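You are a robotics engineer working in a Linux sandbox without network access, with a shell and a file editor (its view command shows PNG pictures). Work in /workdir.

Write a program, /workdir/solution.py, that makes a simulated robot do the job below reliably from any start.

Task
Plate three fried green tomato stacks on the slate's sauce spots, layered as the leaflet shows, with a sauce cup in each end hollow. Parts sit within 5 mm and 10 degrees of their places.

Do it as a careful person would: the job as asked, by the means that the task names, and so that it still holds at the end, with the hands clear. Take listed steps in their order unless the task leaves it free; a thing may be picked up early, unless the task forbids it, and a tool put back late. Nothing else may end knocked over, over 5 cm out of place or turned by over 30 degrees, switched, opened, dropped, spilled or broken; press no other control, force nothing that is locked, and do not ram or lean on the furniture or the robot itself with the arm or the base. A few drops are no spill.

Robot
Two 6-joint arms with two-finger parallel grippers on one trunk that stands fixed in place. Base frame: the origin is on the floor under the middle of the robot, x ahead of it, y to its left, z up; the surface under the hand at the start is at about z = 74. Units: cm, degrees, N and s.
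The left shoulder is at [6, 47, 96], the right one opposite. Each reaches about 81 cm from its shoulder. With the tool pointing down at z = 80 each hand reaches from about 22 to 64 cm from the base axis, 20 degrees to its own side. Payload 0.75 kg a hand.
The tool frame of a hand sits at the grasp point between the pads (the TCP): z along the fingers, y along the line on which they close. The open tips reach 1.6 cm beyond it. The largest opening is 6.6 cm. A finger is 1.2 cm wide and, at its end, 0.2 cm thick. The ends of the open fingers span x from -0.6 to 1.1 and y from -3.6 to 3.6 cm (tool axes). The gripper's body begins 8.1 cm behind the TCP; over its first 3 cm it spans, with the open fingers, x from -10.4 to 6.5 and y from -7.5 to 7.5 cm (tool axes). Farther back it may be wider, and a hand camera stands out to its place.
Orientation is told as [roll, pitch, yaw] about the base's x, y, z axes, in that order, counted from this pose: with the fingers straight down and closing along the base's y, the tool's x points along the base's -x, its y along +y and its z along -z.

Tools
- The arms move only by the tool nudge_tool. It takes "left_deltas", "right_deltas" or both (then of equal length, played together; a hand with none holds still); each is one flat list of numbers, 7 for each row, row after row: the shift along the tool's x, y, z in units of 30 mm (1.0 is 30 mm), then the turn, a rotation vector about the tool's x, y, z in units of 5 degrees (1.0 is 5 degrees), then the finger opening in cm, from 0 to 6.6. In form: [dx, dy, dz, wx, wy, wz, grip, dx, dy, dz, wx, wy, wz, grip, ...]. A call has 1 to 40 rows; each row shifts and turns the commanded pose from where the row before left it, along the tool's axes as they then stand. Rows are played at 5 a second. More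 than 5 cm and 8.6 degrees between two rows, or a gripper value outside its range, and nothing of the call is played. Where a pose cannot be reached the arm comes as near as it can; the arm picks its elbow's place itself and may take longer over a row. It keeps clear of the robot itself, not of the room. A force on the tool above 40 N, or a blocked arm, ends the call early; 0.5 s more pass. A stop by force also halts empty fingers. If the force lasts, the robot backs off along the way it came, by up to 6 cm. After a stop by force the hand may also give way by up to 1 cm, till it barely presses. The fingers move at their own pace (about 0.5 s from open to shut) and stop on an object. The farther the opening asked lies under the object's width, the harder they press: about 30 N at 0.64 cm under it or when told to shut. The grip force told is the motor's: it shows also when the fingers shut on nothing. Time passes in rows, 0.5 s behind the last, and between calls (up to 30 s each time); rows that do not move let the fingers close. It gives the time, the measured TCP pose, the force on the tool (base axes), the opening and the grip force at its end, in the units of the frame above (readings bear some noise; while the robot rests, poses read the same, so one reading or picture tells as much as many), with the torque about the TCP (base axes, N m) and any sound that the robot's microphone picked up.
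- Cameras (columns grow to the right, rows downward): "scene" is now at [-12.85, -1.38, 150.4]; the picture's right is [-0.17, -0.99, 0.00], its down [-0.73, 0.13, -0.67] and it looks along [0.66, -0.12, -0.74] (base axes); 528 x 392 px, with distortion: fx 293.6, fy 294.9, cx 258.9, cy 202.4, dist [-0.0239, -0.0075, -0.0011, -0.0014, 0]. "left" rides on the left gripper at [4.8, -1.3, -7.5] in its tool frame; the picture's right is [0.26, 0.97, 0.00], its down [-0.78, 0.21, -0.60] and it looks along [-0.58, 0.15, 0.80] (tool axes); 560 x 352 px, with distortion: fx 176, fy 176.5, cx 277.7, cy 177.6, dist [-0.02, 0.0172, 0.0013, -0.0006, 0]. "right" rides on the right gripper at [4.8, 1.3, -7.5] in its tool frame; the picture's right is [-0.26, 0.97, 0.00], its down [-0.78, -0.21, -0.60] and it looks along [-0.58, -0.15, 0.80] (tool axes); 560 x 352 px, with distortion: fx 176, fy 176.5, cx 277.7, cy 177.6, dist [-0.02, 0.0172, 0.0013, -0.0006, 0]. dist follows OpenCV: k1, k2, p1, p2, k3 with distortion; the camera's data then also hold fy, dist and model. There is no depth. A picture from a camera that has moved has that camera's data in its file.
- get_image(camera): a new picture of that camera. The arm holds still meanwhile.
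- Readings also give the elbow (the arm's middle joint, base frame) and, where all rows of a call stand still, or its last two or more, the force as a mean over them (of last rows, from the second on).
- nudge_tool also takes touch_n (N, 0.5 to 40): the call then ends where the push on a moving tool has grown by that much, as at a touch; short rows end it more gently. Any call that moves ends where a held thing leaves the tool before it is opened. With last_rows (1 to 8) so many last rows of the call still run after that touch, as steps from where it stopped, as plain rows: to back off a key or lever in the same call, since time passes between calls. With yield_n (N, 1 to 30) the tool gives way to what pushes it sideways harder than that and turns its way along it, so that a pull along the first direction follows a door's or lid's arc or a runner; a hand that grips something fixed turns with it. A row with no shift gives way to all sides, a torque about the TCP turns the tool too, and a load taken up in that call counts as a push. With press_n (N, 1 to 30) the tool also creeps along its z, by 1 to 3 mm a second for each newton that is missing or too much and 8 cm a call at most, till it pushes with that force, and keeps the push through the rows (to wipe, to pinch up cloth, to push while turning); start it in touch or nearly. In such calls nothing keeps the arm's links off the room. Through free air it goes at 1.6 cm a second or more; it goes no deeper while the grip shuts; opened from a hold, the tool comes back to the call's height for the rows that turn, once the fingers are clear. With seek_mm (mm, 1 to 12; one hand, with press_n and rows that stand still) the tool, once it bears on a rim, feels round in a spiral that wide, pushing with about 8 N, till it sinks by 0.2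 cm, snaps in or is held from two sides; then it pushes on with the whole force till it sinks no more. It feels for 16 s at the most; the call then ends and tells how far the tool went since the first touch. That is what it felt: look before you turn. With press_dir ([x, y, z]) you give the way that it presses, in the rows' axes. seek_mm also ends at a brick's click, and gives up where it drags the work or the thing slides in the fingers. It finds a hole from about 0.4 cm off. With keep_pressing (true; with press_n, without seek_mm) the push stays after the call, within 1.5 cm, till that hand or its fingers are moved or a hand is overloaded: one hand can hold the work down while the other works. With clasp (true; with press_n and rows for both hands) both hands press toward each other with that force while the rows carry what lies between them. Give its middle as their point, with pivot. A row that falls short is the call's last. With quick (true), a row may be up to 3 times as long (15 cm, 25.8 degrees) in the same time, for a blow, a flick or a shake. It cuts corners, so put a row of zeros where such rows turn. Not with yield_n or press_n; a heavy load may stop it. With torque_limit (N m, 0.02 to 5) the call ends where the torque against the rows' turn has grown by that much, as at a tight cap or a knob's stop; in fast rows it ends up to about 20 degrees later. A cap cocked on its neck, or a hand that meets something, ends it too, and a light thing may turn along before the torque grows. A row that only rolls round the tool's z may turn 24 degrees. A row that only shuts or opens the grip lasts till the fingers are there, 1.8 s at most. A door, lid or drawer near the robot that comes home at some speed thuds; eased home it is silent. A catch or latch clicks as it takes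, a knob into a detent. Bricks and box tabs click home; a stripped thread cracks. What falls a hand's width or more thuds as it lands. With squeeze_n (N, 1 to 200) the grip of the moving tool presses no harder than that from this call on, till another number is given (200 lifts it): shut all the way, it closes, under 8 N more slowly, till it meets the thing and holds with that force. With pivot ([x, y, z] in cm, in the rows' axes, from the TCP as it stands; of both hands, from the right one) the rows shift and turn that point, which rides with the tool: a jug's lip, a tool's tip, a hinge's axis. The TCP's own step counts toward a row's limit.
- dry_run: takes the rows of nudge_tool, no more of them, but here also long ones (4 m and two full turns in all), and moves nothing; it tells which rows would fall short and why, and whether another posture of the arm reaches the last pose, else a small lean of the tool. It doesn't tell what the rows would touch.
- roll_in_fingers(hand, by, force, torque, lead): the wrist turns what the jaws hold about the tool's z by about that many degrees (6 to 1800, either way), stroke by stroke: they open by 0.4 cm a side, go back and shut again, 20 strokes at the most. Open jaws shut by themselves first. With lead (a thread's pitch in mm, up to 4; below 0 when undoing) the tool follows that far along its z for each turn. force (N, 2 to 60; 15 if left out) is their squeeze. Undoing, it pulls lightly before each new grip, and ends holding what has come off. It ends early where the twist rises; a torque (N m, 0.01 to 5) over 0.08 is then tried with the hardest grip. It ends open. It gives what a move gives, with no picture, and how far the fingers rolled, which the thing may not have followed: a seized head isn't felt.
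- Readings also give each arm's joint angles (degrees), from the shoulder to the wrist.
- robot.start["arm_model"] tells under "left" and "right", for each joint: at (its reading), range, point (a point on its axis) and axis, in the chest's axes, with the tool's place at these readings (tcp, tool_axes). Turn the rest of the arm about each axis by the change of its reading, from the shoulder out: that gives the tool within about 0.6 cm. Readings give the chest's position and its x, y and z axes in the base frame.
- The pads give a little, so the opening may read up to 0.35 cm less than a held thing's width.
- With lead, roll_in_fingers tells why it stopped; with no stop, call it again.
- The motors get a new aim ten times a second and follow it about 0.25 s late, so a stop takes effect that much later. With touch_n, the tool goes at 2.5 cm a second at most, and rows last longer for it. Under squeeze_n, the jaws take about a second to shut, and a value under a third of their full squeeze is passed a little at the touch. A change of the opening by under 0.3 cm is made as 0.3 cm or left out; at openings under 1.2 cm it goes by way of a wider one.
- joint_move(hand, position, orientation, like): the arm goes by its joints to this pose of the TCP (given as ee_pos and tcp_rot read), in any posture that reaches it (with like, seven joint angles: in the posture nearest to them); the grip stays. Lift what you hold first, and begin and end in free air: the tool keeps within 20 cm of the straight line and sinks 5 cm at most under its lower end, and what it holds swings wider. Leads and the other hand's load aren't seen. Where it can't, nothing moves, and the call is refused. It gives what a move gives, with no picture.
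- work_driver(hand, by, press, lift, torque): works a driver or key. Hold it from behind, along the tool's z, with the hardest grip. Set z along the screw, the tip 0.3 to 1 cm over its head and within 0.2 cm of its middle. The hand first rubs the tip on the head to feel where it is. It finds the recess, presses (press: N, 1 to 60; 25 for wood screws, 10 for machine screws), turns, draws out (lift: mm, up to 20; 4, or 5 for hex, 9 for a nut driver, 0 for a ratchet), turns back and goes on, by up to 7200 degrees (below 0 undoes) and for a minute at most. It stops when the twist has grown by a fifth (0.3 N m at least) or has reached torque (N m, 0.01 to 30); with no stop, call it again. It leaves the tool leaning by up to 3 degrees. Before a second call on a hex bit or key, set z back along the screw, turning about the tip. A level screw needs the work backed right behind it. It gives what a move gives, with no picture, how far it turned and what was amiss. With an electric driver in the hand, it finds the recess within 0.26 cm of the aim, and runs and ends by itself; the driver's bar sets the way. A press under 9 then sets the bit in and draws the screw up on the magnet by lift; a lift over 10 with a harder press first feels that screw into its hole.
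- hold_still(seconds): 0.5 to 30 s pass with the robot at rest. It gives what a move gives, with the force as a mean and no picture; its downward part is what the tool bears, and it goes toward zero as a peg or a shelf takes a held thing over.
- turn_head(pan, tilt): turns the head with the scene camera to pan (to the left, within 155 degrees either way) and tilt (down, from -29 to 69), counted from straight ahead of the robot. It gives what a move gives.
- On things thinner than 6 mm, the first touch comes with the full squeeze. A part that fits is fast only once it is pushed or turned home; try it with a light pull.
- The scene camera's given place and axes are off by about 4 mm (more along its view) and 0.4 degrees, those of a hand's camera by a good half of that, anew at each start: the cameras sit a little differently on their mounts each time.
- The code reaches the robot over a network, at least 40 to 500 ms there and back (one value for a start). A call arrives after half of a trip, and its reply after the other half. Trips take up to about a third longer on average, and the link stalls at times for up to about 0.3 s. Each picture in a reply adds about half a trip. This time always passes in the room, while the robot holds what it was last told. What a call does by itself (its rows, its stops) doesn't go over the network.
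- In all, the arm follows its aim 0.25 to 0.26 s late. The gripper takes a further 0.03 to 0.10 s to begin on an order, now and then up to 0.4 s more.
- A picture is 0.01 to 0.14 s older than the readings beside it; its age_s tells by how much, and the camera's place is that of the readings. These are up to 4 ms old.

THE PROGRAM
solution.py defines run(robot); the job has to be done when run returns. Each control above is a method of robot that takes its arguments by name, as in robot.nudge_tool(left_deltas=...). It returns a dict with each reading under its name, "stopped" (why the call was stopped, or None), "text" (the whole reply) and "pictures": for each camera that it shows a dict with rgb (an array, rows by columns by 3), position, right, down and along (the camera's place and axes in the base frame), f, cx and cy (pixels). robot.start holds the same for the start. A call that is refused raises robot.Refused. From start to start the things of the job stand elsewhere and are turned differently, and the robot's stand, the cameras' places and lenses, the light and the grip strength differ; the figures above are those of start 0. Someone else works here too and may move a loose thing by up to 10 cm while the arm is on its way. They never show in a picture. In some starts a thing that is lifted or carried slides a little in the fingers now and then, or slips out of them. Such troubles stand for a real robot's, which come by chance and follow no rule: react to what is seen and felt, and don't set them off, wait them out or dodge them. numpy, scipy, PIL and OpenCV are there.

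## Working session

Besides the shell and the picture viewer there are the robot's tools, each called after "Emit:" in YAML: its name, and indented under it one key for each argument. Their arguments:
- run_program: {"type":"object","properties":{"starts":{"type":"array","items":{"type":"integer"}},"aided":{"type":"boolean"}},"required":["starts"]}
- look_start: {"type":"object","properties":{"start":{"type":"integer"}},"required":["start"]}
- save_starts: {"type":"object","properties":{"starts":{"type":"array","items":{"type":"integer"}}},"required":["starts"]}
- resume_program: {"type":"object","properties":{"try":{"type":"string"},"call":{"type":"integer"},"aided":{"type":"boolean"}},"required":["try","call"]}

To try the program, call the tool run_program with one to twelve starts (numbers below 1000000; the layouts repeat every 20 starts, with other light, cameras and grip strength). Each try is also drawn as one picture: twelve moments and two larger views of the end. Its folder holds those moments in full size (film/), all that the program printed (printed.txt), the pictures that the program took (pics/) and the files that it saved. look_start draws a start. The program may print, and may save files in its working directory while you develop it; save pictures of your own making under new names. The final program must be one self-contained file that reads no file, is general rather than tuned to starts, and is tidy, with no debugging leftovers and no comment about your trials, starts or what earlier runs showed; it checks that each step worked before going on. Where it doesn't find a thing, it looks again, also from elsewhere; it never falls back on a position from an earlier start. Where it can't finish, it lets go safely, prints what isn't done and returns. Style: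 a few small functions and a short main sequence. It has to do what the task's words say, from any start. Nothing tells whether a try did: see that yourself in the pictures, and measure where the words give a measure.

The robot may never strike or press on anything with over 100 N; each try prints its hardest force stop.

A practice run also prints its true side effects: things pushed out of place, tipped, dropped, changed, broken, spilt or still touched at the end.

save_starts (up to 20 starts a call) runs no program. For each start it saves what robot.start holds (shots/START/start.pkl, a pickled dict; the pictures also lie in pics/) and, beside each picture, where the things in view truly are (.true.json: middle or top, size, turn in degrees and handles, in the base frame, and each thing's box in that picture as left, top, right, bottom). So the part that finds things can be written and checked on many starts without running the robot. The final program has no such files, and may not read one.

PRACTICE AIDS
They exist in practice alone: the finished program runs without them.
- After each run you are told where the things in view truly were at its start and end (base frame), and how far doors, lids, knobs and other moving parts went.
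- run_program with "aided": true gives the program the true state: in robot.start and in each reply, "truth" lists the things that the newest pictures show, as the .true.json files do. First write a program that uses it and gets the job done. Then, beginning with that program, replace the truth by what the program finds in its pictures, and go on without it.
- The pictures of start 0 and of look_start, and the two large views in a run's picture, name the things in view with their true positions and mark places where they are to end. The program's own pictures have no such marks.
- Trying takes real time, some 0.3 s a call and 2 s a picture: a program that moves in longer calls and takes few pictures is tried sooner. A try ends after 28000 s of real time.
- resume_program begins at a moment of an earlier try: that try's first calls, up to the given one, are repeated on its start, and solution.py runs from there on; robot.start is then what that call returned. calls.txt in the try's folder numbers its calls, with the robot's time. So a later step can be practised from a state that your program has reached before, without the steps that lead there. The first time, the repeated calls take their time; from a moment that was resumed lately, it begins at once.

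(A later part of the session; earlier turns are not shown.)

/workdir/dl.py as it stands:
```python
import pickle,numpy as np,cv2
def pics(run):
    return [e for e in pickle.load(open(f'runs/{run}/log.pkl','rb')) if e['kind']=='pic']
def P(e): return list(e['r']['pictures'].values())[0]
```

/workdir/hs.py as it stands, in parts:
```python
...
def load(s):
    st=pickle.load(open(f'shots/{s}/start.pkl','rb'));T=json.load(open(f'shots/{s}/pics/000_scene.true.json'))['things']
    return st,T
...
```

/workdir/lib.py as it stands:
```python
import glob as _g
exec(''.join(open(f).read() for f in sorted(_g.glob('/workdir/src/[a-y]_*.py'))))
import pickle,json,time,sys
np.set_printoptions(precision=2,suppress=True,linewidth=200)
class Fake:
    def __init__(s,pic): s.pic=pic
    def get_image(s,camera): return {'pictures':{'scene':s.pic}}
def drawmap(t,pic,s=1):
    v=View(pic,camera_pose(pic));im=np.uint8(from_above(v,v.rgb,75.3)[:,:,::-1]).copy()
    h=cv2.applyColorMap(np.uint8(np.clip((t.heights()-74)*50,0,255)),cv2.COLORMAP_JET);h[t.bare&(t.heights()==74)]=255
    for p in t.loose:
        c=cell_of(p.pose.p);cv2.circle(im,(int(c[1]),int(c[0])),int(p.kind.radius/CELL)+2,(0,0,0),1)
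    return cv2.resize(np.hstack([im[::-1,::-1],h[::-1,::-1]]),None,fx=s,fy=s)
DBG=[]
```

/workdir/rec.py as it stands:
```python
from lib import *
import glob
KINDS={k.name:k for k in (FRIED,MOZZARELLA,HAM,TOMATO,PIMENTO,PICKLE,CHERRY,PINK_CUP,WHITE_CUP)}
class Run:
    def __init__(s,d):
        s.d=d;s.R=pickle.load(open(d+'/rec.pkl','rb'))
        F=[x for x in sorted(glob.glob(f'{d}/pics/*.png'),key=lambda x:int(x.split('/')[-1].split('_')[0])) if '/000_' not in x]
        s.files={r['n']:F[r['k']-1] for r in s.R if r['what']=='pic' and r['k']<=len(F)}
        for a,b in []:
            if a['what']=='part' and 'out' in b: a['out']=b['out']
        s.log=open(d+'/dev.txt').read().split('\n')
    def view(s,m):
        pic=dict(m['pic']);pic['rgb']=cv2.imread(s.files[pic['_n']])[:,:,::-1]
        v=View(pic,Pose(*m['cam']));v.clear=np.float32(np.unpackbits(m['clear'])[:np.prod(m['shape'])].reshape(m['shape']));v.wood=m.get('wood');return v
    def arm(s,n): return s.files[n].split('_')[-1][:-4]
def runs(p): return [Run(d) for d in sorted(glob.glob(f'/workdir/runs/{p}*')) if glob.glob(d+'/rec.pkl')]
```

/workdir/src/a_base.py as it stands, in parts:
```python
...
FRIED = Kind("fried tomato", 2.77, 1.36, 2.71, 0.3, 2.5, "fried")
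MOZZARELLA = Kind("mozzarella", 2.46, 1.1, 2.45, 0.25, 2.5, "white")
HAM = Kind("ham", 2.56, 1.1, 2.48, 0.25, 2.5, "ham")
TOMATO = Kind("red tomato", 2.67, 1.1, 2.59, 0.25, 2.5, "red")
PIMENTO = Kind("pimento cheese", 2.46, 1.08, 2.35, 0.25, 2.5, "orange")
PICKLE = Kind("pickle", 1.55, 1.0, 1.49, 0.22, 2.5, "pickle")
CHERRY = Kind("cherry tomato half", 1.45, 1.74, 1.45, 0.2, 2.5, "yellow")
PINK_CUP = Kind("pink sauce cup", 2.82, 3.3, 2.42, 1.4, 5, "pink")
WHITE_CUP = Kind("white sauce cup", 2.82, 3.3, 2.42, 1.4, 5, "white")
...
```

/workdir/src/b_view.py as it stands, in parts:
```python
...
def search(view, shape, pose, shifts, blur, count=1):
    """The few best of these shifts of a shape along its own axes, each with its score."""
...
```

Emit:
run_program:
  starts: [3,4,6,7,10,11,12,13,14,15]
  aided: true

```text
start 3: the program ran to its end; ended at 825 s after 501 calls; force stops 0; side effects: none; picture: runs/015_start3/film.png
truly, at the start (base frame, cm): slate platter middle [42.1, 10.2, 74.8], turned -79.0 degrees; fried green tomato middle [55.0, 49.0, 75.1], turned -90.0 degrees; mozzarella round middle [54.0, -18.3, 74.9], turned -43.0 degrees; red tomato slice middle [45.0, -24.5, 74.9], turned 4.0 degrees; fried green tomato middle [55.0, 40.0, 75.1], turned 51.0 degrees; pickle chip middle [44.1, -31.0, 74.9], turned -115.0 degrees; fried green tomato middle [48.4, 49.0, 75.1], turned 145.0 degrees; ham round middle [45.0, -18.3, 74.9], turned -168.0 degrees; pimento cheese round middle [54.0, -24.5, 74.9], turned -121.0 degrees; fried green tomato middle [48.4, 40.0, 75.1], turned -74.0 degrees; yellow cherry tomato half middle [54.0, -41.8, 74.9], turned -25.0 degrees; fried green tomato middle [41.8, 49.0, 75.1], turned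 20.0 degrees; mozzarella round middle [36.0, -30.7, 74.9], turned 67.0 degrees; red tomato slice middle [36.0, -18.3, 74.9], turned 114.0 degrees; fried green tomato middle [41.8, 40.0, 75.1], turned 161.0 degrees; pickle chip middle [36.0, -24.5, 74.9], turned -152.0 degrees
truly, at the end (base frame, cm): slate platter middle [42.1, 10.2, 74.8], turned -79.0 degrees; fried green tomato middle [42.2, 10.2, 79.9], turned -166.0 degrees; mozzarella round middle [43.8, 0.9, 77.5], turned -49.0 degrees; red tomato slice middle [40.4, 19.5, 78.6], turned -74.0 degrees; fried green tomato middle [40.3, 19.5, 79.9], turned 40.0 degrees; pickle chip middle [43.9, 0.9, 81.1], turned -151.0 degrees; fried green tomato middle [44.0, 0.9, 76.3], turned 56.0 degrees; ham round middle [42.1, 10.2, 77.5], turned 166.0 degrees; pimento cheese round middle [42.1, 10.2, 78.6], turned -41.0 degrees; fried green tomato middle [44.0, 0.9, 79.9], turned -79.0 degrees; yellow cherry tomato half middle [42.1, 10.2, 81.4], turned 84.0 degrees; fried green tomato middle [42.2, 10.2, 76.3], turned -70.0 degrees; mozzarella round middle [40.4, 19.4, 77.5], turned 7.0 degrees; red tomato slice middle [43.9, 0.9, 78.6], turned 109.0 degrees; fried green tomato middle [40.3, 19.5, 76.3], turned 162.0 degrees; pickle chip middle [40.3, 19.5, 81.1], turned -77.0 degrees
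Setback: the red tomato is not where it was expected
Done.

start 4: the program ran to its end; ended at 662 s after 343 calls; force stops 0; side effects: none; picture: runs/015_start4/film.png
truly, at the start (base frame, cm): slate platter middle [46.6, 10.8, 74.8], turned -91.0 degrees; fried green tomato middle [54.2, 49.7, 75.1], turned -91.0 degrees; mozzarella round middle [53.9, -17.1, 74.9], turned -44.0 degrees; red tomato slice middle [44.8, -23.2, 74.9], turned 3.0 degrees; fried green tomato middle [54.1, 40.7, 75.1], turned 50.0 degrees; pickle chip middle [50.7, -38.1, 74.5], turned -127.0 degrees; fried green tomato middle [47.6, 49.8, 75.1], turned 144.0 degrees; ham round middle [44.9, -17.0, 74.9], turned -169.0 degrees; pimento cheese round middle [53.8, -23.3, 74.9], turned -122.0 degrees; fried green tomato middle [47.5, 40.8, 75.1], turned -75.0 degrees; yellow cherry tomato half middle [40.1, -36.9, 74.9], turned 104.0 degrees; fried green tomato middle [41.0, 49.8, 75.1], turned 19.0 degrees; mozzarella round middle [35.7, -29.3, 74.9], turned 66.0 degrees; red tomato slice middle [35.9, -16.9, 74.9], turned 113.0 degrees; fried green tomato middle [40.9, 40.8, 75.1], turned 160.0 degrees; pickle chip middle [35.8, -23.1, 74.9], turned -153.0 degrees
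truly, at the end (base frame, cm): slate platter middle [46.6, 10.8, 74.8], turned -91.0 degrees; fried green tomato middle [54.2, 49.7, 75.1], turned -91.0 degrees; mozzarella round middle [46.2, 1.2, 77.5], turned -44.0 degrees; red tomato slice middle [47.1, 20.2, 78.6], turned 67.0 degrees; fried green tomato middle [54.1, 40.7, 75.1], turned 50.0 degrees; pickle chip middle [50.7, -38.1, 74.5], turned -127.0 degrees; fried green tomato middle [46.3, 1.4, 76.3], turned 55.0 degrees; ham round middle [46.6, 10.9, 77.5], turned 157.0 degrees; pimento cheese round middle [53.8, -23.3, 74.9], turned -122.0 degrees; fried green tomato middle [46.8, 20.3, 76.3], turned -75.0 degrees; yellow cherry tomato half middle [40.1, -36.9, 74.9], turned 104.0 degrees; fried green tomato middle [46.7, 10.8, 76.3], turned 85.0 degrees; red tomato slice middle [35.9, -16.9, 74.9], turned 113.0 degrees; fried green tomato middle [40.9, 40.8, 75.1], turned 160.0 degrees; pickle chip middle [35.8, -23.1, 74.9], turned -153.0 degrees; pink sauce cup middle [34.1, 40.9, 76.1], turned -91.0 degrees
Setback: the pimento cheese is not where it was expected
Setback: the pimento cheese is not where it was expected
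Setback: the pimento cheese is not where it was expected
Setback: the pimento cheese is not where it was expected
Setback: the pimento cheese is not where it was expected
Setback: the pimento cheese is not where it was expected
Setback: the pimento cheese is not where it was expected
Setback: the pimento cheese is not where it was expected
Setback: the pimento cheese is not where it was expected
Setback: the pimento cheese is not where it was expected
Setback: the pimento cheese is not where it was expected
Setback: the pimento cheese is not where it was expected
Not done: pimento cheese at place 2; red tomato at place 3;

start 6: the program ran to its end; ended at 886 s after 513 calls; force stops 0; side effects: none; picture: runs/015_start6/film.png
truly, at the start (base frame, cm): slate platter middle [50.5, 0.1, 74.8], turned -90.0 degrees; fried green tomato middle [56.1, 39.1, 75.1], turned -95.0 degrees; mozzarella round middle [54.0, -28.3, 74.9], turned -43.0 degrees; red tomato slice middle [45.0, -34.5, 74.9], turned 4.0 degrees; fried green tomato middle [55.2, 30.2, 75.1], turned 46.0 degrees; pickle chip middle [51.6, -41.3, 74.9], turned 14.0 degrees; fried green tomato middle [49.5, 39.7, 75.1], turned 140.0 degrees; ham round middle [45.0, -28.3, 74.9], turned -168.0 degrees; pimento cheese round middle [54.0, -34.5, 74.9], turned -121.0 degrees; fried green tomato middle [48.7, 30.8, 75.1], turned -79.0 degrees; yellow cherry tomato half middle [54.6, -49.7, 74.9], turned -74.0 degrees; fried green tomato middle [42.9, 40.4, 75.1], turned 15.0 degrees; mozzarella round middle [36.0, -40.7, 74.9], turned 67.0 degrees; red tomato slice middle [36.0, -28.3, 74.9], turned 114.0 degrees; fried green tomato middle [42.1, 31.4, 75.1], turned 156.0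 degrees; pickle chip middle [36.0, -34.5, 74.9], turned -152.0 degrees
truly, at the end (base frame, cm): slate platter middle [50.5, 0.1, 74.8], turned -90.0 degrees; fried green tomato middle [50.5, 0.0, 79.9], turned -159.0 degrees; red tomato slice middle [50.8, 9.6, 78.6], turned 76.0 degrees; fried green tomato middle [50.4, 0.0, 76.3], turned -20.0 degrees; pickle chip middle [50.5, -9.4, 81.1], turned -30.0 degrees; fried green tomato middle [50.6, 9.6, 76.3], turned 35.0 degrees; ham round middle [50.5, 0.0, 77.5], turned 151.0 degrees; pimento cheese round middle [50.5, 0.0, 78.6], turned -47.0 degrees; fried green tomato middle [50.5, -9.4, 76.3], turned -165.0 degrees; yellow cherry tomato half middle [50.4, 0.1, 81.4], turned -72.0 degrees; fried green tomato middle [50.7, 9.4, 79.9], turned -50.0 degrees; mozzarella round middle [50.6, 9.6, 77.5], turned 96.0 degrees; red tomato slice middle [50.4, -9.5, 78.6], turned 113.0 degrees; fried green tomato middle [50.5, -9.4, 79.9], turned 134.0 degrees; pickle chip middle [50.6, 9.6, 81.1], turned -76.0 degrees; pink sauce cup middle [50.6, 17.9, 76.8], turned -143.0 degrees
Done.

start 7: the program ran to its end; ended at 870 s after 461 calls; force stops 0; side effects: none; picture: runs/015_start7/film.png
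truly, at the start (base frame, cm): slate platter middle [42.5, 15.2, 74.8], turned -94.0 degrees; fried green tomato middle [51.6, 53.9, 75.1], turned -92.0 degrees; mozzarella round middle [49.2, -13.1, 74.9], turned -44.0 degrees; red tomato slice middle [40.0, -19.1, 74.9], turned 3.0 degrees; fried green tomato middle [51.2, 44.9, 75.1], turned 49.0 degrees; pickle chip middle [50.6, -38.3, 74.5], turned 149.0 degrees; fried green tomato middle [45.0, 54.1, 75.1], turned 143.0 degrees; ham round middle [40.2, -12.9, 74.9], turned -169.0 degrees; pimento cheese round middle [49.0, -19.3, 74.9], turned -122.0 degrees; fried green tomato middle [44.6, 45.2, 75.1], turned -76.0 degrees; yellow cherry tomato half middle [41.3, -27.2, 75.2], turned -120.0 degrees; fried green tomato middle [38.4, 54.4, 75.1], turned 18.0 degrees; mozzarella round middle [30.9, -25.1, 74.9], turned 66.0 degrees; red tomato slice middle [31.2, -12.7, 74.9], turned 113.0 degrees; fried green tomato middle [38.1, 45.4, 75.1], turned 159.0 degrees; pickle chip middle [31.0, -18.9, 74.9], turned -153.0 degrees
truly, at the end (base frame, cm): slate platter middle [42.5, 15.2, 74.8], turned -94.0 degrees; fried green tomato middle [42.6, 15.1, 79.9], turned -128.0 degrees; mozzarella round middle [41.7, 5.5, 77.5], turned -48.0 degrees; red tomato slice middle [41.9, 5.7, 78.6], turned 69.0 degrees; fried green tomato middle [43.1, 24.6, 79.9], turned 38.0 degrees; pickle chip middle [43.2, 24.6, 81.1], turned -111.0 degrees; fried green tomato middle [41.9, 5.7, 76.3], turned 132.0 degrees; ham round middle [42.5, 15.1, 77.5], turned -94.0 degrees; pimento cheese round middle [42.5, 15.1, 78.6], turned -112.0 degrees; fried green tomato middle [42.5, 15.2, 76.3], turned -92.0 degrees; yellow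 cherry tomato half middle [42.4, 15.3, 81.4], turned -121.0 degrees; fried green tomato middle [41.9, 5.7, 79.9], turned 7.0 degrees; mozzarella round middle [43.3, 24.6, 77.5], turned 41.0 degrees; red tomato slice middle [43.2, 24.7, 78.6], turned -156.0 degrees; fried green tomato middle [43.2, 24.6, 76.3], turned 148.0 degrees; pickle chip middle [41.8, 5.7, 81.1], turned -83.0 degrees
Done.

start 10: the program ran to its end; ended at 788 s after 458 calls; force stops 0; side effects: none; picture: runs/015_start10/film.png
truly, at the start (base frame, cm): slate platter middle [48.6, 5.5, 74.8], turned -93.0 degrees; fried green tomato middle [60.0, 44.0, 75.1], turned -90.0 degrees; mozzarella round middle [58.4, -23.0, 74.9], turned -42.0 degrees; red tomato slice middle [49.5, -29.3, 74.9], turned 5.0 degrees; fried green tomato middle [60.0, 35.0, 75.1], turned 51.0 degrees; pickle chip middle [49.4, -47.2, 74.5], turned -141.0 degrees; fried green tomato middle [53.4, 44.0, 75.1], turned 145.0 degrees; ham round middle [49.4, -23.1, 74.9], turned -167.0 degrees; pimento cheese round middle [58.5, -29.2, 74.9], turned -120.0 degrees; fried green tomato middle [53.4, 35.0, 75.1], turned -74.0 degrees; yellow cherry tomato half middle [58.1, -44.3, 74.9], turned 7.0 degrees; fried green tomato middle [46.8, 44.0, 75.1], turned 20.0 degrees; mozzarella round middle [40.6, -35.6, 74.9], turned 68.0 degrees; red tomato slice middle [40.4, -23.2, 74.9], turned 115.0 degrees; fried green tomato middle [46.8, 35.0, 75.1], turned 161.0 degrees; pickle chip middle [40.5, -29.4, 74.9], turned -151.0 degrees
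truly, at the end (base frame, cm): slate platter middle [48.6, 5.5, 74.8], turned -93.0 degrees; fried green tomato middle [48.1, -4.1, 79.9], turned -165.0 degrees; red tomato slice middle [49.4, 14.9, 78.6], turned -45.0 degrees; fried green tomato middle [49.3, 14.9, 79.9], turned 31.0 degrees; pickle chip middle [49.3, 14.9, 81.1], turned -1.0 degrees; fried green tomato middle [48.0, -4.0, 76.3], turned 57.0 degrees; ham round middle [48.6, 5.4, 77.5], turned 168.0 degrees; pimento cheese round middle [48.6, 5.5, 78.6], turned -50.0 degrees; fried green tomato middle [48.7, 5.5, 76.3], turned -84.0 degrees; yellow cherry tomato half middle [48.6, 5.4, 81.4], turned 14.0 degrees; fried green tomato middle [49.2, 15.0, 76.3], turned 16.0 degrees; mozzarella round middle [49.1, 15.0, 77.5], turned -38.0 degrees; red tomato slice middle [48.0, -4.0, 78.6], turned 104.0 degrees; fried green tomato middle [48.7, 5.6, 79.9], turned 153.0 degrees; pickle chip middle [48.0, -3.9, 81.1], turned -76.0 degrees; pink sauce cup middle [49.6, 23.2, 76.8], turned -135.0 degrees
Done.

start 11: the program ran to its end; ended at 775 s after 434 calls; force stops 0; side effects: none; picture: runs/015_start11/film.png
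truly, at the start (base frame, cm): slate platter middle [42.0, 0.3, 74.8], turned -93.0 degrees; fried green tomato middle [50.4, 39.7, 75.1], turned -91.0 degrees; mozzarella round middle [49.0, -28.3, 74.9], turned -43.0 degrees; red tomato slice middle [40.0, -34.5, 74.9], turned 4.0 degrees; fried green tomato middle [50.2, 30.7, 75.1], turned 50.0 degrees; pickle chip middle [40.0, -49.4, 74.5], turned -80.0 degrees; fried green tomato middle [43.8, 39.8, 75.1], turned 144.0 degrees; ham round middle [40.0, -28.3, 74.9], turned -168.0 degrees; pimento cheese round middle [49.0, -34.5, 74.9], turned -121.0 degrees; fried green tomato middle [43.6, 30.8, 75.1], turned -75.0 degrees; yellow cherry tomato half middle [51.7, -48.5, 74.9], turned 171.0 degrees; fried green tomato middle [37.2, 39.9, 75.1], turned 19.0 degrees; mozzarella round middle [31.0, -40.7, 74.9], turned 67.0 degrees; red tomato slice middle [31.0, -28.3, 74.9], turned 114.0 degrees; fried green tomato middle [37.0, 30.9, 75.1], turned 160.0 degrees; pickle chip middle [31.0, -34.5, 74.9], turned -152.0 degrees
truly, at the end (base frame, cm): slate platter middle [42.0, 0.3, 74.8], turned -93.0 degrees; fried green tomato middle [42.1, 0.3, 79.9], turned -162.0 degrees; red tomato slice middle [42.5, 9.6, 78.6], turned 119.0 degrees; fried green tomato middle [41.3, -9.2, 79.9], turned -37.0 degrees; pickle chip middle [42.5, 9.7, 81.1], turned 59.0 degrees; fried green tomato middle [42.0, 0.2, 76.3], turned 52.0 degrees; ham round middle [42.0, 0.2, 77.5], turned 156.0 degrees; pimento cheese round middle [42.1, 0.4, 78.6], turned -52.0 degrees; fried green tomato middle [41.5, -9.1, 76.3], turned -171.0 degrees; yellow cherry tomato half middle [41.9, 0.2, 81.4], turned -170.0 degrees; fried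 green tomato middle [42.6, 9.8, 79.9], turned 9.0 degrees; mozzarella round middle [42.5, 9.8, 77.5], turned 21.0 degrees; fried green tomato middle [42.6, 9.8, 76.3], turned 150.0 degrees; pickle chip middle [41.5, -9.2, 81.1], turned -104.0 degrees; pink sauce cup middle [43.0, 18.1, 76.8], turned -129.0 degrees; white sauce cup middle [41.0, -17.5, 76.8], turned -106.0 degrees
Done.

start 12: the program ran to its end; ended at 853 s after 441 calls; force stops 0; side effects: none; picture: runs/015_start12/film.png
truly, at the start (base frame, cm): slate platter middle [44.0, -4.7, 74.8], turned -91.0 degrees; fried green tomato middle [54.7, 33.6, 75.1], turned -93.0 degrees; mozzarella round middle [54.0, -33.3, 74.9], turned -43.0 degrees; red tomato slice middle [45.0, -39.5, 74.9], turned 4.0 degrees; fried green tomato middle [54.3, 24.6, 75.1], turned 48.0 degrees; pickle chip middle [56.1, -57.7, 74.5], turned 90.0 degrees; fried green tomato middle [48.1, 33.9, 75.1], turned 142.0 degrees; ham round middle [45.0, -33.3, 74.9], turned -168.0 degrees; pimento cheese round middle [54.0, -39.5, 74.9], turned -121.0 degrees; fried green tomato middle [47.7, 25.0, 75.1], turned -77.0 degrees; yellow cherry tomato half middle [44.8, -61.2, 74.9], turned -130.0 degrees; fried green tomato middle [41.5, 34.2, 75.1], turned 17.0 degrees; mozzarella round middle [36.0, -45.7, 74.9], turned 67.0 degrees; red tomato slice middle [36.0, -33.3, 74.9], turned 114.0 degrees; fried green tomato middle [41.1, 25.3, 75.1], turned 158.0 degrees; pickle chip middle [36.0, -39.5, 74.9], turned -152.0 degrees
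truly, at the end (base frame, cm): slate platter middle [44.0, -4.7, 74.8], turned -91.0 degrees; fried green tomato middle [44.2, -4.8, 79.9], turned -172.0 degrees; mozzarella round middle [44.3, 4.7, 77.5], turned -44.0 degrees; red tomato slice middle [44.2, 4.6, 78.6], turned 110.0 degrees; fried green tomato middle [44.1, 4.8, 79.9], turned -23.0 degrees; pickle chip middle [44.3, 4.7, 81.1], turned 120.0 degrees; fried green tomato middle [44.0, -4.7, 76.3], turned 47.0 degrees; ham round middle [44.1, -4.7, 77.5], turned 102.0 degrees; pimento cheese round middle [44.2, -4.7, 78.6], turned -131.0 degrees; fried green tomato middle [44.3, 4.8, 76.3], turned -85.0 degrees; yellow cherry tomato half middle [43.9, -4.8, 81.4], turned -9.0 degrees; fried green tomato middle [43.8, -14.2, 76.3], turned 43.0 degrees; mozzarella round middle [43.8, -14.3, 77.5], turned -179.0 degrees; red tomato slice middle [43.9, -14.2, 78.6], turned 105.0 degrees; fried green tomato middle [43.8, -14.3, 79.9], turned -173.0 degrees; pickle chip middle [43.8, -14.1, 81.1], turned -116.0 degrees
Done.

start 13: the program ran to its end; ended at 949 s after 567 calls; force stops 0; side effects: none; picture: runs/015_start13/film.png
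truly, at the start (base frame, cm): slate platter middle [46.1, 9.5, 74.8], turned -90.0 degrees; fried green tomato middle [54.4, 47.8, 75.1], turned -93.0 degrees; mozzarella round middle [54.0, -18.3, 74.9], turned -43.0 degrees; red tomato slice middle [45.0, -24.5, 74.9], turned 4.0 degrees; fried green tomato middle [54.0, 38.8, 75.1], turned 48.0 degrees; pickle chip middle [38.2, -41.6, 74.5], turned -123.0 degrees; fried green tomato middle [47.8, 48.1, 75.1], turned 142.0 degrees; ham round middle [45.0, -18.3, 74.9], turned -168.0 degrees; pimento cheese round middle [54.0, -24.5, 74.9], turned -121.0 degrees; fried green tomato middle [47.4, 39.1, 75.1], turned -77.0 degrees; yellow cherry tomato half middle [52.1, -41.2, 74.9], turned 73.0 degrees; fried green tomato middle [41.2, 48.4, 75.1], turned 17.0 degrees; mozzarella round middle [36.0, -30.7, 74.9], turned 67.0 degrees; red tomato slice middle [36.0, -18.3, 74.9], turned 114.0 degrees; fried green tomato middle [40.9, 39.4, 75.1], turned 158.0 degrees; pickle chip middle [36.0, -24.5, 74.9], turned -152.0 degrees
truly, at the end (base frame, cm): slate platter middle [46.1, 9.5, 74.8], turned -90.0 degrees; fried green tomato middle [46.2, -0.1, 79.9], turned -162.0 degrees; red tomato slice middle [46.1, 19.0, 78.6], turned 22.0 degrees; fried green tomato middle [46.1, 19.0, 79.9], turned -18.0 degrees; pickle chip middle [46.1, 0.1, 81.1], turned 10.0 degrees; fried green tomato middle [46.1, 9.5, 76.3], turned 127.0 degrees; ham round middle [46.0, 9.5, 77.5], turned 149.0 degrees; pimento cheese round middle [46.2, 9.3, 78.6], turned -79.0 degrees; fried green tomato middle [46.1, 0.0, 76.3], turned -167.0 degrees; yellow cherry tomato half middle [46.0, 9.6, 81.4], turned 142.0 degrees; fried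 green tomato middle [46.1, 19.0, 76.3], turned 8.0 degrees; mozzarella round middle [46.1, 19.1, 77.5], turned 57.0 degrees; red tomato slice middle [46.0, 0.0, 78.6], turned 106.0 degrees; fried green tomato middle [46.1, 9.4, 79.9], turned 149.0 degrees; pickle chip middle [46.1, 18.9, 81.1], turned -86.0 degrees; pink sauce cup middle [46.0, 27.4, 76.8], turned -143.0 degrees
Setback: the pickle is not where it was expected
Done.

start 14: the program ran to its end; ended at 1077 s after 540 calls; force stops 0; side effects: none; picture: runs/015_start14/film.png
truly, at the start (base frame, cm): slate platter middle [48.1, 0.4, 74.8], turned -85.0 degrees; fried green tomato middle [55.0, 39.0, 75.1], turned -90.0 degrees; mozzarella round middle [54.3, -29.0, 74.9], turned -41.0 degrees; red tomato slice middle [45.5, -35.5, 74.9], turned 6.0 degrees; fried green tomato middle [55.0, 30.0, 75.1], turned 51.0 degrees; pickle chip middle [54.2, -53.7, 74.5], turned -108.0 degrees; fried green tomato middle [48.4, 39.0, 75.1], turned 145.0 degrees; ham round middle [45.3, -29.3, 74.9], turned -166.0 degrees; pimento cheese round middle [54.5, -35.2, 74.9], turned -119.0 degrees; fried green tomato middle [48.4, 30.0, 75.1], turned -74.0 degrees; yellow cherry tomato half middle [51.1, -58.9, 74.9], turned 100.0 degrees; fried green tomato middle [41.8, 39.0, 75.1], turned 20.0 degrees; mozzarella round middle [36.7, -42.0, 74.9], turned 69.0 degrees; red tomato slice middle [36.3, -29.6, 74.9], turned 116.0 degrees; fried green tomato middle [41.8, 30.0, 75.1], turned 161.0 degrees; pickle chip middle [36.5, -35.8, 74.9], turned -150.0 degrees
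truly, at the end (base frame, cm): slate platter middle [48.1, 0.4, 74.8], turned -85.0 degrees; fried green tomato middle [48.1, 0.5, 76.3], turned -159.0 degrees; red tomato slice middle [47.2, 9.8, 78.6], turned 20.0 degrees; fried green tomato middle [48.2, 0.3, 79.9], turned 31.0 degrees; pickle chip middle [47.2, 9.9, 81.1], turned 8.0 degrees; fried green tomato middle [49.0, -9.0, 76.3], turned 104.0 degrees; ham round middle [48.1, 0.3, 77.5], turned 158.0 degrees; pimento cheese round middle [48.1, 0.4, 78.6], turned -39.0 degrees; fried green tomato middle [49.0, -9.1, 79.9], turned -114.0 degrees; yellow cherry tomato half middle [48.2, 0.5, 81.4], turned -135.0 degrees; fried green tomato middle [47.3, 9.9, 76.3], turned -16.0 degrees; mozzarella round middle [47.3, 9.9, 77.5], turned 173.0 degrees; red tomato slice middle [49.0, -9.1, 78.6], turned 90.0 degrees; fried green tomato middle [47.3, 10.0, 79.9], turned 31.0 degrees; pickle chip middle [49.0, -9.0, 81.1], turned -62.0 degrees; pink sauce cup middle [46.5, 18.1, 76.8], turned -127.0 degrees
Setback: the right arm was stopped: stopped in row 6 (right hand): the held thing left the tool; the commanded pose is now the measured one
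Done.

start 15: the program ran to its end; ended at 794 s after 478 calls; force stops 0; side effects: none; picture: runs/015_start15/film.png
truly, at the start (base frame, cm): slate platter middle [45.9, 0.0, 74.8], turned -87.0 degrees; fried green tomato middle [53.0, 39.7, 75.1], turned -91.0 degrees; mozzarella round middle [49.0, -28.3, 74.9], turned -43.0 degrees; red tomato slice middle [40.0, -34.5, 74.9], turned 4.0 degrees; fried green tomato middle [52.8, 30.7, 75.1], turned 50.0 degrees; pickle chip middle [45.6, -49.3, 74.5], turned 51.0 degrees; fried green tomato middle [46.4, 39.8, 75.1], turned 144.0 degrees; ham round middle [40.0, -28.3, 74.9], turned -168.0 degrees; pimento cheese round middle [49.0, -34.5, 74.9], turned -121.0 degrees; fried green tomato middle [46.2, 30.8, 75.1], turned -75.0 degrees; yellow cherry tomato half middle [43.7, -56.6, 74.9], turned -91.0 degrees; fried green tomato middle [39.8, 40.0, 75.1], turned 19.0 degrees; mozzarella round middle [31.0, -40.7, 74.9], turned 67.0 degrees; red tomato slice middle [31.0, -28.3, 74.9], turned 114.0 degrees; fried green tomato middle [39.6, 31.0, 75.1], turned 160.0 degrees; pickle chip middle [31.0, -34.5, 74.9], turned -152.0 degrees
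truly, at the end (base frame, cm): slate platter middle [45.9, 0.0, 74.8], turned -87.0 degrees; fried green tomato middle [45.4, 9.5, 79.9], turned -111.0 degrees; mozzarella round middle [45.4, 9.3, 77.5], turned -47.0 degrees; red tomato slice middle [45.5, 9.4, 78.6], turned 124.0 degrees; fried green tomato middle [45.9, 0.1, 79.9], turned 27.0 degrees; pickle chip middle [45.5, 9.4, 81.1], turned -169.0 degrees; fried green tomato middle [45.9, 0.0, 76.3], turned 53.0 degrees; ham round middle [46.0, -0.1, 77.5], turned 157.0 degrees; pimento cheese round middle [46.0, 0.0, 78.6], turned -46.0 degrees; fried green tomato middle [46.5, -9.5, 79.9], turned -110.0 degrees; yellow cherry tomato half middle [46.0, 0.0, 81.4], turned 38.0 degrees; fried green tomato middle [46.4, -9.4, 76.3], turned -4.0 degrees; mozzarella round middle [46.3, -9.5, 77.5], turned 55.0 degrees; red tomato slice middle [46.4, -9.5, 78.6], turned 106.0 degrees; fried green tomato middle [45.5, 9.5, 76.3], turned 149.0 degrees; pickle chip middle [46.4, -9.5, 81.1], turned -117.0 degrees
Done.
```

```bash
cd /workdir && cat > rep.py <<'E'
import sys,glob,re
for d in sorted(glob.glob(f'runs/{sys.argv[1]}*'),key=lambda d:int(d.split('start')[1])):
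    L=open(d+'/dev.txt').read().split('\n');C=[l for l in L if 'CHECK' in l]
    err=[float(l.split(' err ')[1].split()[0]) for l in C];tr=[float(l.split('true')[1]) for l in C if l.split('true')[1].strip()]
    print(d,'checks',len(C),'max err',max(err+[0]),'max true',max(tr+[0]),'moves',sum('MOVE' in l for l in L),'max cost',max(float(l.split('cost')[1]) for l in L if 'MOVE' in l))
    ev=[l for l in L if re.search('SETBACK|HUNT|SLID|FAIL|Traceback|TEXT (?!.*left the)',l) or 'LOOK' in l and l.split()[3]!=l.split()[5] or 'CHECK' in l and float(l.split(' err ')[1].split()[0])>2.6]
    for l in ev[:int(sys.argv[2]) if len(sys.argv)>2 else 9]: print('    ',re.sub(' +',' ',l)[:150])
E
python3 rep.py 015
```

```text
runs/015_start3 checks 17 max err 2.4 max true 1.7 moves 22 max cost 5.6
     [181 298] SETBACK the red tomato is not where it was expected
     [181 298] part FAIL red tomato [ 45.57 -24.39 74.42] sup [0.08 0.07 0.07 0.09 0.11] true [46.8, -19.5] z74.4 tilt0
     [189 315] HUNT red tomato [ 45.6 -24.32 76.03] -> (array([ 47.4 , -19.35, 74.29]), 0)
runs/015_start4 checks 7 max err 2.0 max true 3.5 moves 22 max cost 6.2
     [230 390] SETBACK the pimento cheese is not where it was expected
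     [230 390] part FAIL pimento cheese [32.12 5.83 74. ] sup [0.04] true [53.8, -23.3] z74.4 tilt0
     [236 404] SETBACK the pimento cheese is not where it was expected
     [236 404] part FAIL pimento cheese [32.05 6.05 74.65] sup [] true [53.8, -23.3] z74.4 tilt0
     [238 411] HUNT pimento cheese [32.05 6.05 78.94] ->
     [240 416] SETBACK the pimento cheese is not where it was expected
     [240 416] part FAIL pimento cheese [32.22 7.04 74. ] sup [0.03] true [53.8, -23.3] z74.4 tilt0
     [246 429] SETBACK the pimento cheese is not where it was expected
     [246 429] part FAIL pimento cheese [32.09 7.34 74.65] sup [] true [53.8, -23.3] z74.4 tilt0
runs/015_start6 checks 17 max err 2.4 max true 3.6 moves 23 max cost 5.1
     [215 383] load SLID [-2.6 -0.3 -2.8] axis [1.2 0.2] w 4.51
     [217 385] load SLID [-2.6 -0.4 -2.8] axis [1.1 0.1] w 4.51
     [220 389] load SLID [-2.6 -0.4 -2.8] axis [1.2 0.1] w 4.51
runs/015_start7 checks 17 max err 2.0 max true 2.6 moves 21 max cost 7.6
runs/015_start10 checks 17 max err 1.7 max true 3.2 moves 21 max cost 7.8
     [344 596] load SLID [-3.1 -0.2 -2.5] axis [0.9 0.1] w 2.62
     [346 598] load SLID [-3. -0.2 -2.8] axis [0.6 0.1] w 2.62
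     [348 600] load SLID [-3.1 -0.2 -2.6] axis [1.5 0.1] w 2.62
runs/015_start11 checks 17 max err 1.7 max true 2.0 moves 19 max cost 7.1
runs/015_start12 checks 17 max err 2.1 max true 2.2 moves 20 max cost 3.6
runs/015_start13 checks 17 max err 1.3 max true 1.4 moves 25 max cost 4.4
     [467 785] SETBACK the pickle is not where it was expected
     [467 785] part FAIL pickle [ 38.35 -42.61 74. ] sup [0.01] true [31.1, -40.7] z74.0 tilt0
     [473 795] SETBACK the pickle is not where it was expected
     [473 795] part FAIL pickle [ 38.64 -42.56 74.65] sup [0.35 0.31 0.42 0.33 0.29 0.39 0.38 0.38 0.28 0.33 0.24 0.4 ] true [31.1, -40.7] z74.0 tilt0
     [475 799] HUNT pickle [ 38.64 -42.56 78.65] ->
runs/015_start14 checks 17 max err 1.8 max true 1.8 moves 24 max cost 28.2
     [420 840] SETBACK the right arm was stopped: stopped in row 6 (right hand): the held thing left the tool; the commanded pose is now the measured one
     [428 857] HUNT cherry tomato half [ 52.26 -58.6 76.94] -> (array([ 52.32, -58.92, 73.5 ]), 0)
runs/015_start15 checks 17 max err 2.5 max true 1.9 moves 20 max cost 7.9
     [466 776] load SLID [ 3.1 -0.1 2. ] axis [-0.3 0.1] w 5.29
     [468 778] load SLID [3.1 0. 2. ] axis [-0.2 0. ] w 5.29
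     [472 783] load SLID [ 3.2 -0. 2. ] axis [-0.3 0. ] w 5.29
```

```bash
cd /workdir && grep -E "LOOK|MOVE" runs/015_start4/dev.txt | cut -c1-150 | head -30; python3 - <<'E'
from rec import *
run=runs('015_start4')[0]
L=[r for r in run.R if r['what']=='look']
for r in L[:13]: print(r['n'],[p for k,p in r['loose'] if 'pim' in k])
a=cv2.imread(run.files[L[0]['n']]);b=cv2.imread(run.files[L[10]['n']])
cv2.imwrite('v/z.png',cv2.resize(np.vstack([a[100:320],b[100:320]]),None,fx=2.4,fy=2.4,interpolation=cv2.INTER_CUBIC))
E
grep -hE "CHECK" runs/015_*/dev.txt | awk '$NF>2.5 && $(NF-1)=="true"' | cut -c1-150;  awk -F'[][ ]' '$2>=408 && $2<=450' runs/015_start14/dev.txt | cut -c1-190
```

```text
[4 5] LOOK 17 of 17 slate [46.36 11.2  74.  ]
[12 27] MOVE fried tomato left [47.1  49.8  74.37] -> 3 [46.13  1.7  75.56] lean 14 yaws 40 -50 cost 1.4
[38 70] LOOK 16 of 16 slate [46.36 11.2  74.  ]
[38 70] MOVE fried tomato left [40.7  49.8  74.37] -> 2 [46.36 11.2  75.56] lean 0 yaws -40 25 cost 1.9
[60 105] LOOK 15 of 15 slate [46.36 11.2  74.  ]
[60 105] MOVE fried tomato left [47.   40.8  74.37] -> 1 [46.59 20.69 75.56] lean 0 yaws 45 45 cost 2.0
[83 140] LOOK 14 of 14 slate [46.36 11.2  74.  ]
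[83 140] MOVE mozzarella right [ 35.9  -28.6   74.37] -> None [32.4  0.  74. ] lean 0 yaws 65 45 cost 6.2
[101 173] LOOK 14 of 14 slate [46.36 11.2  74.  ]
[101 173] MOVE mozzarella left [32.52 -0.1  74.  ] -> 1 [46.59 20.69 76.92] lean 0 yaws -85 -35 cost 0.0
[124 209] LOOK 13 of 13 slate [46.36 11.2  74.  ]
[124 209] MOVE ham right [ 44.7  -16.3   74.37] -> None [33.6 -1.2 74. ] lean 0 yaws 85 40 cost 3.3
[140 240] LOOK 13 of 13 slate [46.36 11.2  74.  ]
[140 240] MOVE ham left [33.73 -1.21 74.  ] -> 2 [46.36 11.2  76.92] lean 0 yaws -55 -45 cost 0.1
[164 278] LOOK 12 of 12 slate [46.36 11.2  74.  ]
[164 278] MOVE mozzarella right [ 54.   -16.5   74.37] -> 3 [46.13  1.7  76.92] lean 20 yaws 50 50 cost 4.4
[189 316] LOOK 11 of 11 slate [46.36 11.2  74.  ]
[189 316] MOVE red tomato right [ 44.6  -22.5   74.37] -> None [33.2  0.  74. ] lean 0 yaws 30 40 cost 3.0
[205 348] LOOK 11 of 11 slate [46.36 11.2  74.  ]
[205 348] MOVE red tomato left [32.62 -0.1  74.  ] -> 1 [46.59 20.69 78.02] lean 0 yaws -85 -35 cost 0.0
[228 385] LOOK 10 of 10 slate [46.36 11.2  74.  ]
[228 385] MOVE pimento cheese left [32.12  5.83 74.  ] -> 2 [46.36 11.2  78.02] lean 0 yaws -45 -45 cost 0.0
[234 398] LOOK 10 of 10 slate [46.36 11.2  74.  ]
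[238 411] MOVE pimento cheese left [32.22  7.04 74.  ] -> 2 [46.36 11.2  78.02] lean 0 yaws -65 -45 cost 0.0
[244 423] LOOK 10 of 10 slate [46.36 11.2  74.  ]
[248 436] MOVE pimento cheese left [32.22  8.94 74.  ] -> 2 [46.36 11.2  78.02] lean 0 yaws -40 -45 cost 0.0
[254 448] LOOK 10 of 10 slate [46.36 11.2  74.  ]
[258 461] MOVE pimento cheese left [32.22 10.65 74.  ] -> 2 [46.36 11.2  78.02] lean 0 yaws -60 -45 cost 0.0
[264 473] LOOK 10 of 10 slate [46.36 11.2  74.  ]
[268 483] MOVE pimento cheese left [32.22 11.26 74.  ] -> 2 [46.36 11.2  78.02] lean 0 yaws -40 -45 cost 0.0
4 [array([44.9 , 11.63, 75.5 ])]
38 [array([44.9 , 10.43, 75.5 ])]
60 [array([45.3 , 19.49, 75.5 ])]
83 [array([32.22, 11.26, 74.  ])]
101 [array([32.22,  4.62, 74.  ])]
124 [array([32.22,  6.83, 74.  ])]
140 [array([32.02,  3.42, 74.  ])]
164 [array([32.22,  8.94, 74.  ])]
189 [array([32.32,  8.74, 74.  ])]
205 [array([32.22,  4.73, 74.  ])]
228 [array([32.12,  5.83, 74.  ])]
234 [array([32.22,  7.04, 74.  ])]
244 [array([32.22,  8.94, 74.  ])]
[201 347] CHECK red to 1 l lean 2 w 4.64 held [0.5 0.4 1.7] end [ 1.   0.7 -0. ] err 1.2 true 3.2
[185 308] CHECK mozzar 3 r lean 19 w 4.88 held [-1.   0.4 -0.1] end [-1.9  0.5 -0.6] err 2.0 true 2.6
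[224 378] CHECK red to 1 l lean 2 w 4.6 held [0.7 0.  1.9] end [1.7 0.3 0.2] err 1.7 true 3.5
[184 320] CHECK mozzar 3 r lean 13 w 4.72 held [-1.7 -0.1  2.2] end [-2.4  0.1 -0.4] err 2.4 true 3.6
[223 393] CHECK red to 1 l lean 10 w 4.51 held [0.2 0.4 2.3] end [ 1.8  1.1 -0.3] err 2.1 true 3.0
[361 624] CHECK fried  1 l lean 9 w 5.34 held [1.2 0.  2.6] end [ 1.7 -0.2 -0. ] err 1.7 true 2.8
[156 293] CHECK mozzar 3 r lean 24 w 4.73 held [-1.8 -0.1  1.9] end [-2.  -0.  -0.4] err 2.0 true 2.6
[408 813]    slate d_mm [-0.2  0.  -0.   0.  -0.1 -0. ] errors [ 0.1  0.4 -0.6  0.5  0.3  0.6  1.   0.1  0. ] sup 0.99
[408 813]    part pickle [48.48 10.31 80.51] d_mm [-0.7  0.4  0.3] tilt [0.2 0.3] sup 0.9 true [47.2, 9.9] z80.6 tilt0
[408 813] CHECK pickle 1 l lean 1 w 2.75 held [-0.8  0.7  0.2] end [-0.5  0.7  0.3] err 0.8 true 0.8
[412 822] LOOK 4 of 4 slate [49.37  0.81 74.  ]
[412 822] MOVE cherry tomato half right [ 52.42 -59.29  74.  ] -> 2 [49.37  0.81 80.46] lean 25 yaws -85 50 cost 7.5
[414 828]    part cherry [ 52.36 -58.71  73.65] d_mm [-0.6  5.8 -3.5] tilt [-0.  -0.2] sup 1.0 true [51.1, -58.9] z74.0 tilt0
[416 830]    part cherry [ 52.34 -58.7   73.73] d_mm [-0.2  0.1  0.8] tilt [-0.   0.1] sup 1.0 true [51.1, -58.9] z74.0 tilt0
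[417 833]    trim [0.7 1.9 2.6] -> [0.2 0.1 1.1] calls 1
[419 837]    grip 0 -> 2.83 moved [ 0.5 -0.9  0.4]
[420 840] TEXT nudge_tool stopped in row 6 (right hand): the held thing left the tool; the commanded pose is now the measured one {}
[420 840] SETBACK the right arm was stopped: stopped in row 6 (right hand): the held thing left the tool; the commanded pose is now the measured one
[424 847] LOOK 4 of 4 slate [49.37  0.81 74.  ]
[426 852]    part cherry [ 52.23 -58.75  73.51] d_mm [ -0.3  -1.5 -18.9] tilt [ 3.  -5.8] sup 1.0 true [50.9, -58.9] z74.0 tilt0
[428 857] HUNT cherry tomato half [ 52.26 -58.6   76.94] -> (array([ 52.32, -58.92,  73.5 ]), 0)
[428 857] MOVE cherry tomato half right [ 52.32 -58.92  73.5 ] -> 2 [49.37  0.81 80.46] lean 30 yaws -80 50 cost 28.2
[430 862]    part cherry [ 52.17 -58.7   73.63] d_mm [-1.6  2.3  1.3] tilt [-0.  -0.2] sup 1.0 true [50.9, -58.9] z74.0 tilt0
[432 865]    part cherry [ 52.15 -58.61  73.72] d_mm [-0.1  0.9  0.9] tilt [-0.   0.3] sup 1.0 true [50.9, -58.9] z74.0 tilt0
[434 870]    trim [ 1.8  1.1 -0.3] -> [-0.  -0.5  0.3] calls 1
[435 872]    grip 0 -> 2.75 moved [0.7 0.2 0.8]
[437 874]    part cherry [ 52.35 -58.74  77.04] d_mm [ 0.2 -1.7  0. ] tilt [-0.4  1.2] sup 0.96 true [51.1, -59.0] z77.3 tilt1
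[437 874]    load  [0.9 0.  0.4] axis [-1.  0.] w 2.75
[439 883]    part cherry [49.29  0.69 82.64] d_mm [0.7 0.8 0. ] tilt [-0.5 -0.3] sup 0.84 true [48.0, 0.2] z82.6 tilt2
[439 883]    load  [0.6 0.  0.3] axis [-0.9  0.1] w 2.75
[439 883]    slate d_mm [ 0.5 -0.4 -0.5 -0.   0.1  0. ] errors [ 0.7  0.6 -0.7 -2.5 -0.7  3.   0.8  0.5 -0. ] sup 0.99
[441 886]    part cherry [49.56  0.86 81.05] d_mm [ 1.3  1.6 -1.1] tilt [0.1 0.3] sup 0.99 true [48.2, 0.4] z81.1 tilt2
[441 886]    load  [ 0.8  0.2 -0.3] axis [-0.6  0. ] w 2.75
[441 886]    slate d_mm [-0.3 -0.1 -0.2  0.1 -0.2 -0. ] errors [ 0.7  0.6 -0.7 -2.6 -1.   3.1  0.7  0.5 -0. ] sup 0.99
[444 892]    trim [ 0.6 -0.5  5.5] -> [0.3 1.1 2. ] calls 3
[445 892]    part cherry [49.54  0.95 80.66] d_mm [ 1.4  1.7 -1.1] tilt [-1.  -0.4] sup 0.96 true [48.1, 0.5] z80.8 tilt2
[445 892]    load  [ 0.8  0.2 -0.4] axis [-0.6 -0. ] w 2.75
[445 892]    slate d_mm [-0.  -0.1 -0.   0.  -0.1  0. ] errors [ 0.7  0.6 -0.7 -2.6 -1.1  3.1  0.7  0.5 -0. ] sup 0.99
[446 894]    grip 4.3 -> 4.35 moved [-1.5  0.3 -0.2]
[448 896]    slate d_mm [ 0.5  0.4  0.2 -0.3  0.4  0. ] errors [ 0.6  0.7 -0.8 -2.4 -0.6  3.   0.8  0.6  0.1] sup 1.0
[448 896]    part cherry [49.49  0.87 80.56] d_mm [1.2 0.6 1. ] tilt [-0.4 -0.2] sup 0.96 true [48.2, 0.5] z80.6 tilt0
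[448 896] CHECK cherry 2 r lean 30 w 2.75 held [ 0.8 -0.2  2.7] end [ 1.1 -0.4  1. ] err 1.2 true 1.4
```

View /workdir/v/z.png

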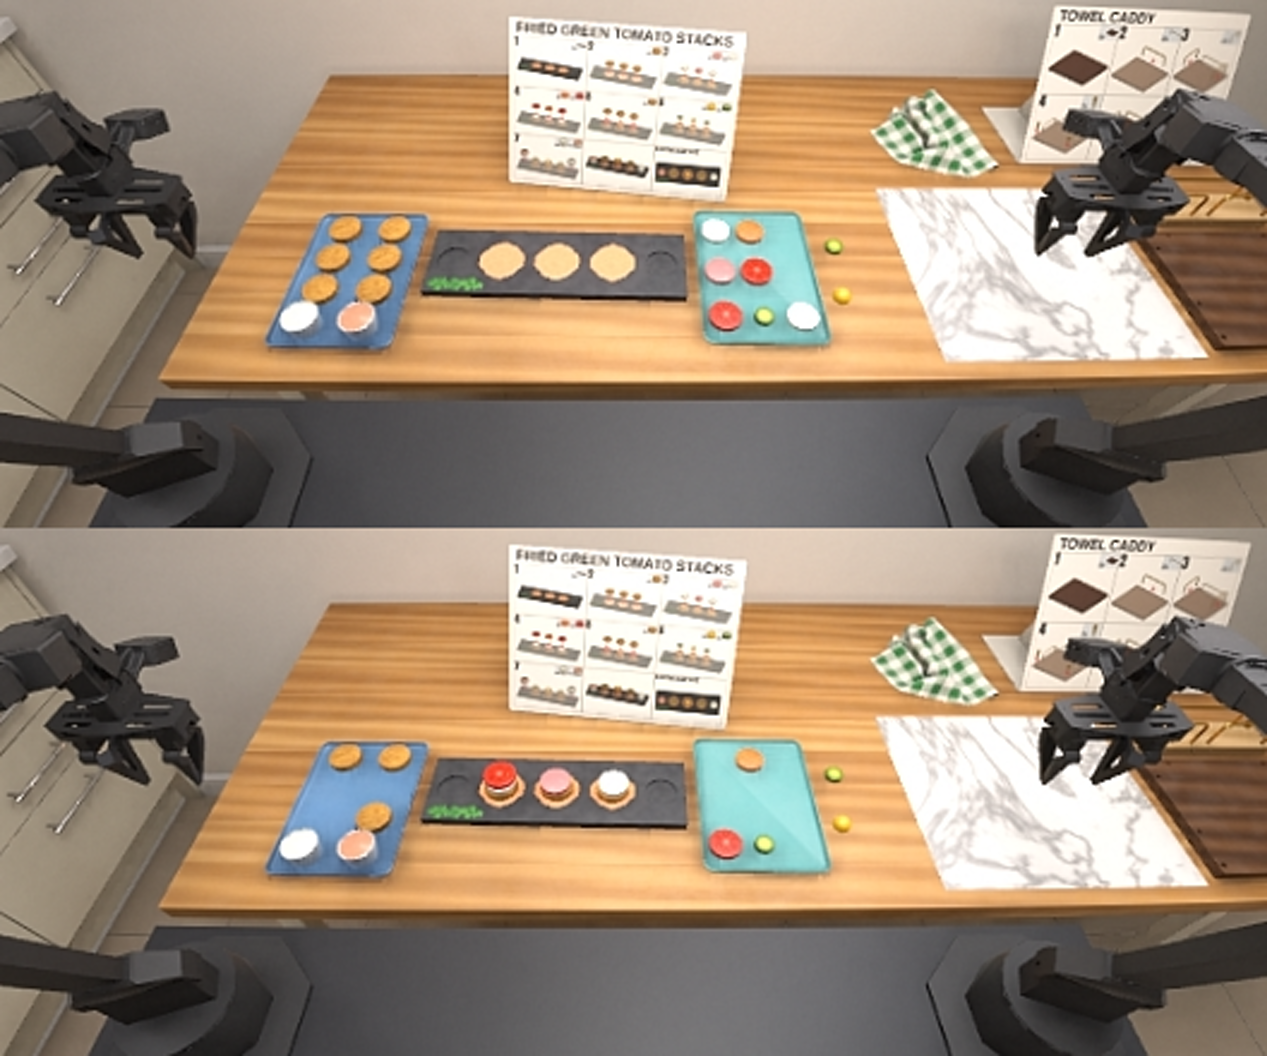

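```bash
cd /workdir && cat t2.py | head -30; cat > hd.py <<'E'
from rec import *
NAMES={'fried':FRIED,'mozzarella':MOZZARELLA,'ham':HAM,'red':TOMATO,'pimento':PIMENTO,'pickle':PICKLE,'yellow':CHERRY,'pink':PINK_CUP,'white':WHITE_CUP}
def seqs(prefixes):
    for pre in prefixes:
      for run in runs(pre):
        S=[]
        for r in run.R:
            if r['what']=='look' and r.get('truth'):
                f=run.files[r['n']];pic=json.load(open(f[:-4]+'.json'));pic['rgb']=cv2.imread(f)[:,:,::-1]
                S.append((r,pic))
        yield run.d.split('/')[-1],S
if __name__=='__main__':
    n,S=next(seqs(['015_start4']));r,pic=S[0];print({k:v for k,v in pic.items() if k!='rgb'});print(len(r['truth']),r['truth'][1],[t['name'] for t in r['truth']])
E
python3 hd.py
```

```text
from lib import *
from dl import pics,P
ims=[]
data=[(r,P(pics(r)[0]),pics(r)[0]['r']['truth']) for r in ['006_start0','006_start9','006_start11','006_start8']]
data+=[(s,pickle.load(open(f'shots/{s}/start.pkl','rb'))['pictures']['scene'],json.load(open(f'shots/{s}/pics/000_scene.true.json'))['things']) for s in range(40)]
for s,pic,T in data:
    t=Table(Fake(pic));t0=time.time()
    try:t.look()
    except Setback as e:print(s,e);continue
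    dt=time.time()-t0;sl=[x for x in T if 'slate' in x['name']][0];off=t.slate.p[:2]-sl['centre'][:2];bad=[];err=[]
    for p in t.loose:
        if p.kind in CUPS:continue
        d=min([norm(p.pose.p[:2]-off-x['centre'][:2]) for x in T if p.kind.name.split()[0] in x['name']]);err.append(d)
        if d>1:bad.append((p.kind.name,p.pose.p.round(0)))
    yaw=np.degrees(np.arctan2(t.slate.R[1,0],t.slate.R[0,0]))
    c=[p.pose.p for p in t.loose if p.kind in CUPS]
    print(s,len(t.loose),off,round(yaw-sl['yaw'],1),'err',round(np.median(err),2),round(max(err),2),bad,'cups',round(norm(c[0]-c[1]),1) if len(c)==2 else None,round(dt,1))
    if s in('006_start0','006_start9','006_start11','006_start8',7,15,18,6,10,14,2,12):ims.append(drawmap(t,pic))
cv2.imwrite('v/z.png',np.vstack([np.hstack(ims[k:k+2]) for k in range(0,len(ims)-1,2)]))
from collections import defaultdict
D=defaultdict(list)
for k,v in DBG:D[k].append(v)
for k,v in D.items():print(k,np.sort(v)[:5],np.median(v).round(2))
for i,s in ((0,0),(1,9),(2,11),(3,8)):
    for pic in (data[i][1],data[4+s][1]):
        v=View(pic,camera_pose(pic));print(s,wood_colour(from_above(v,v.rgb,TABLE)[15:100,50:-50]),end=' ')
    print()
{'position': [-12.93, 0.02, 150.11], 'right': [0.0015, -1.0, 0.0], 'down': [-0.7664, -0.0011, -0.6423], 'along': [0.6423, 0.001, -0.7664], 'f': 233.9, 'cx': 258.9, 'cy': 202.4, 'fy': 234.9, 'dist': [-0.0239, -0.0075, -0.0011, -0.0014, 0], 'model': 'radial', 'age_s': 0.042}
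16 {'name': 'fried green tomato', 'centre': [54.2, 49.7, 75.1], 'size': [5.6, 5.6, 1.4], 'yaw': -91.0, 'tilt': 0, 'foot_top_z': [74.4, 75.8]} ['slate platter', 'fried green tomato', 'mozzarella round', 'red tomato slice', 'fried green tomato', 'pickle chip', 'fried green tomato', 'ham round', 'pimento cheese round', 'fried green tomato', 'yellow cherry tomato half', 'fried green tomato', 'mozzarella round', 'red tomato slice', 'fried green tomato', 'pickle chip']
```

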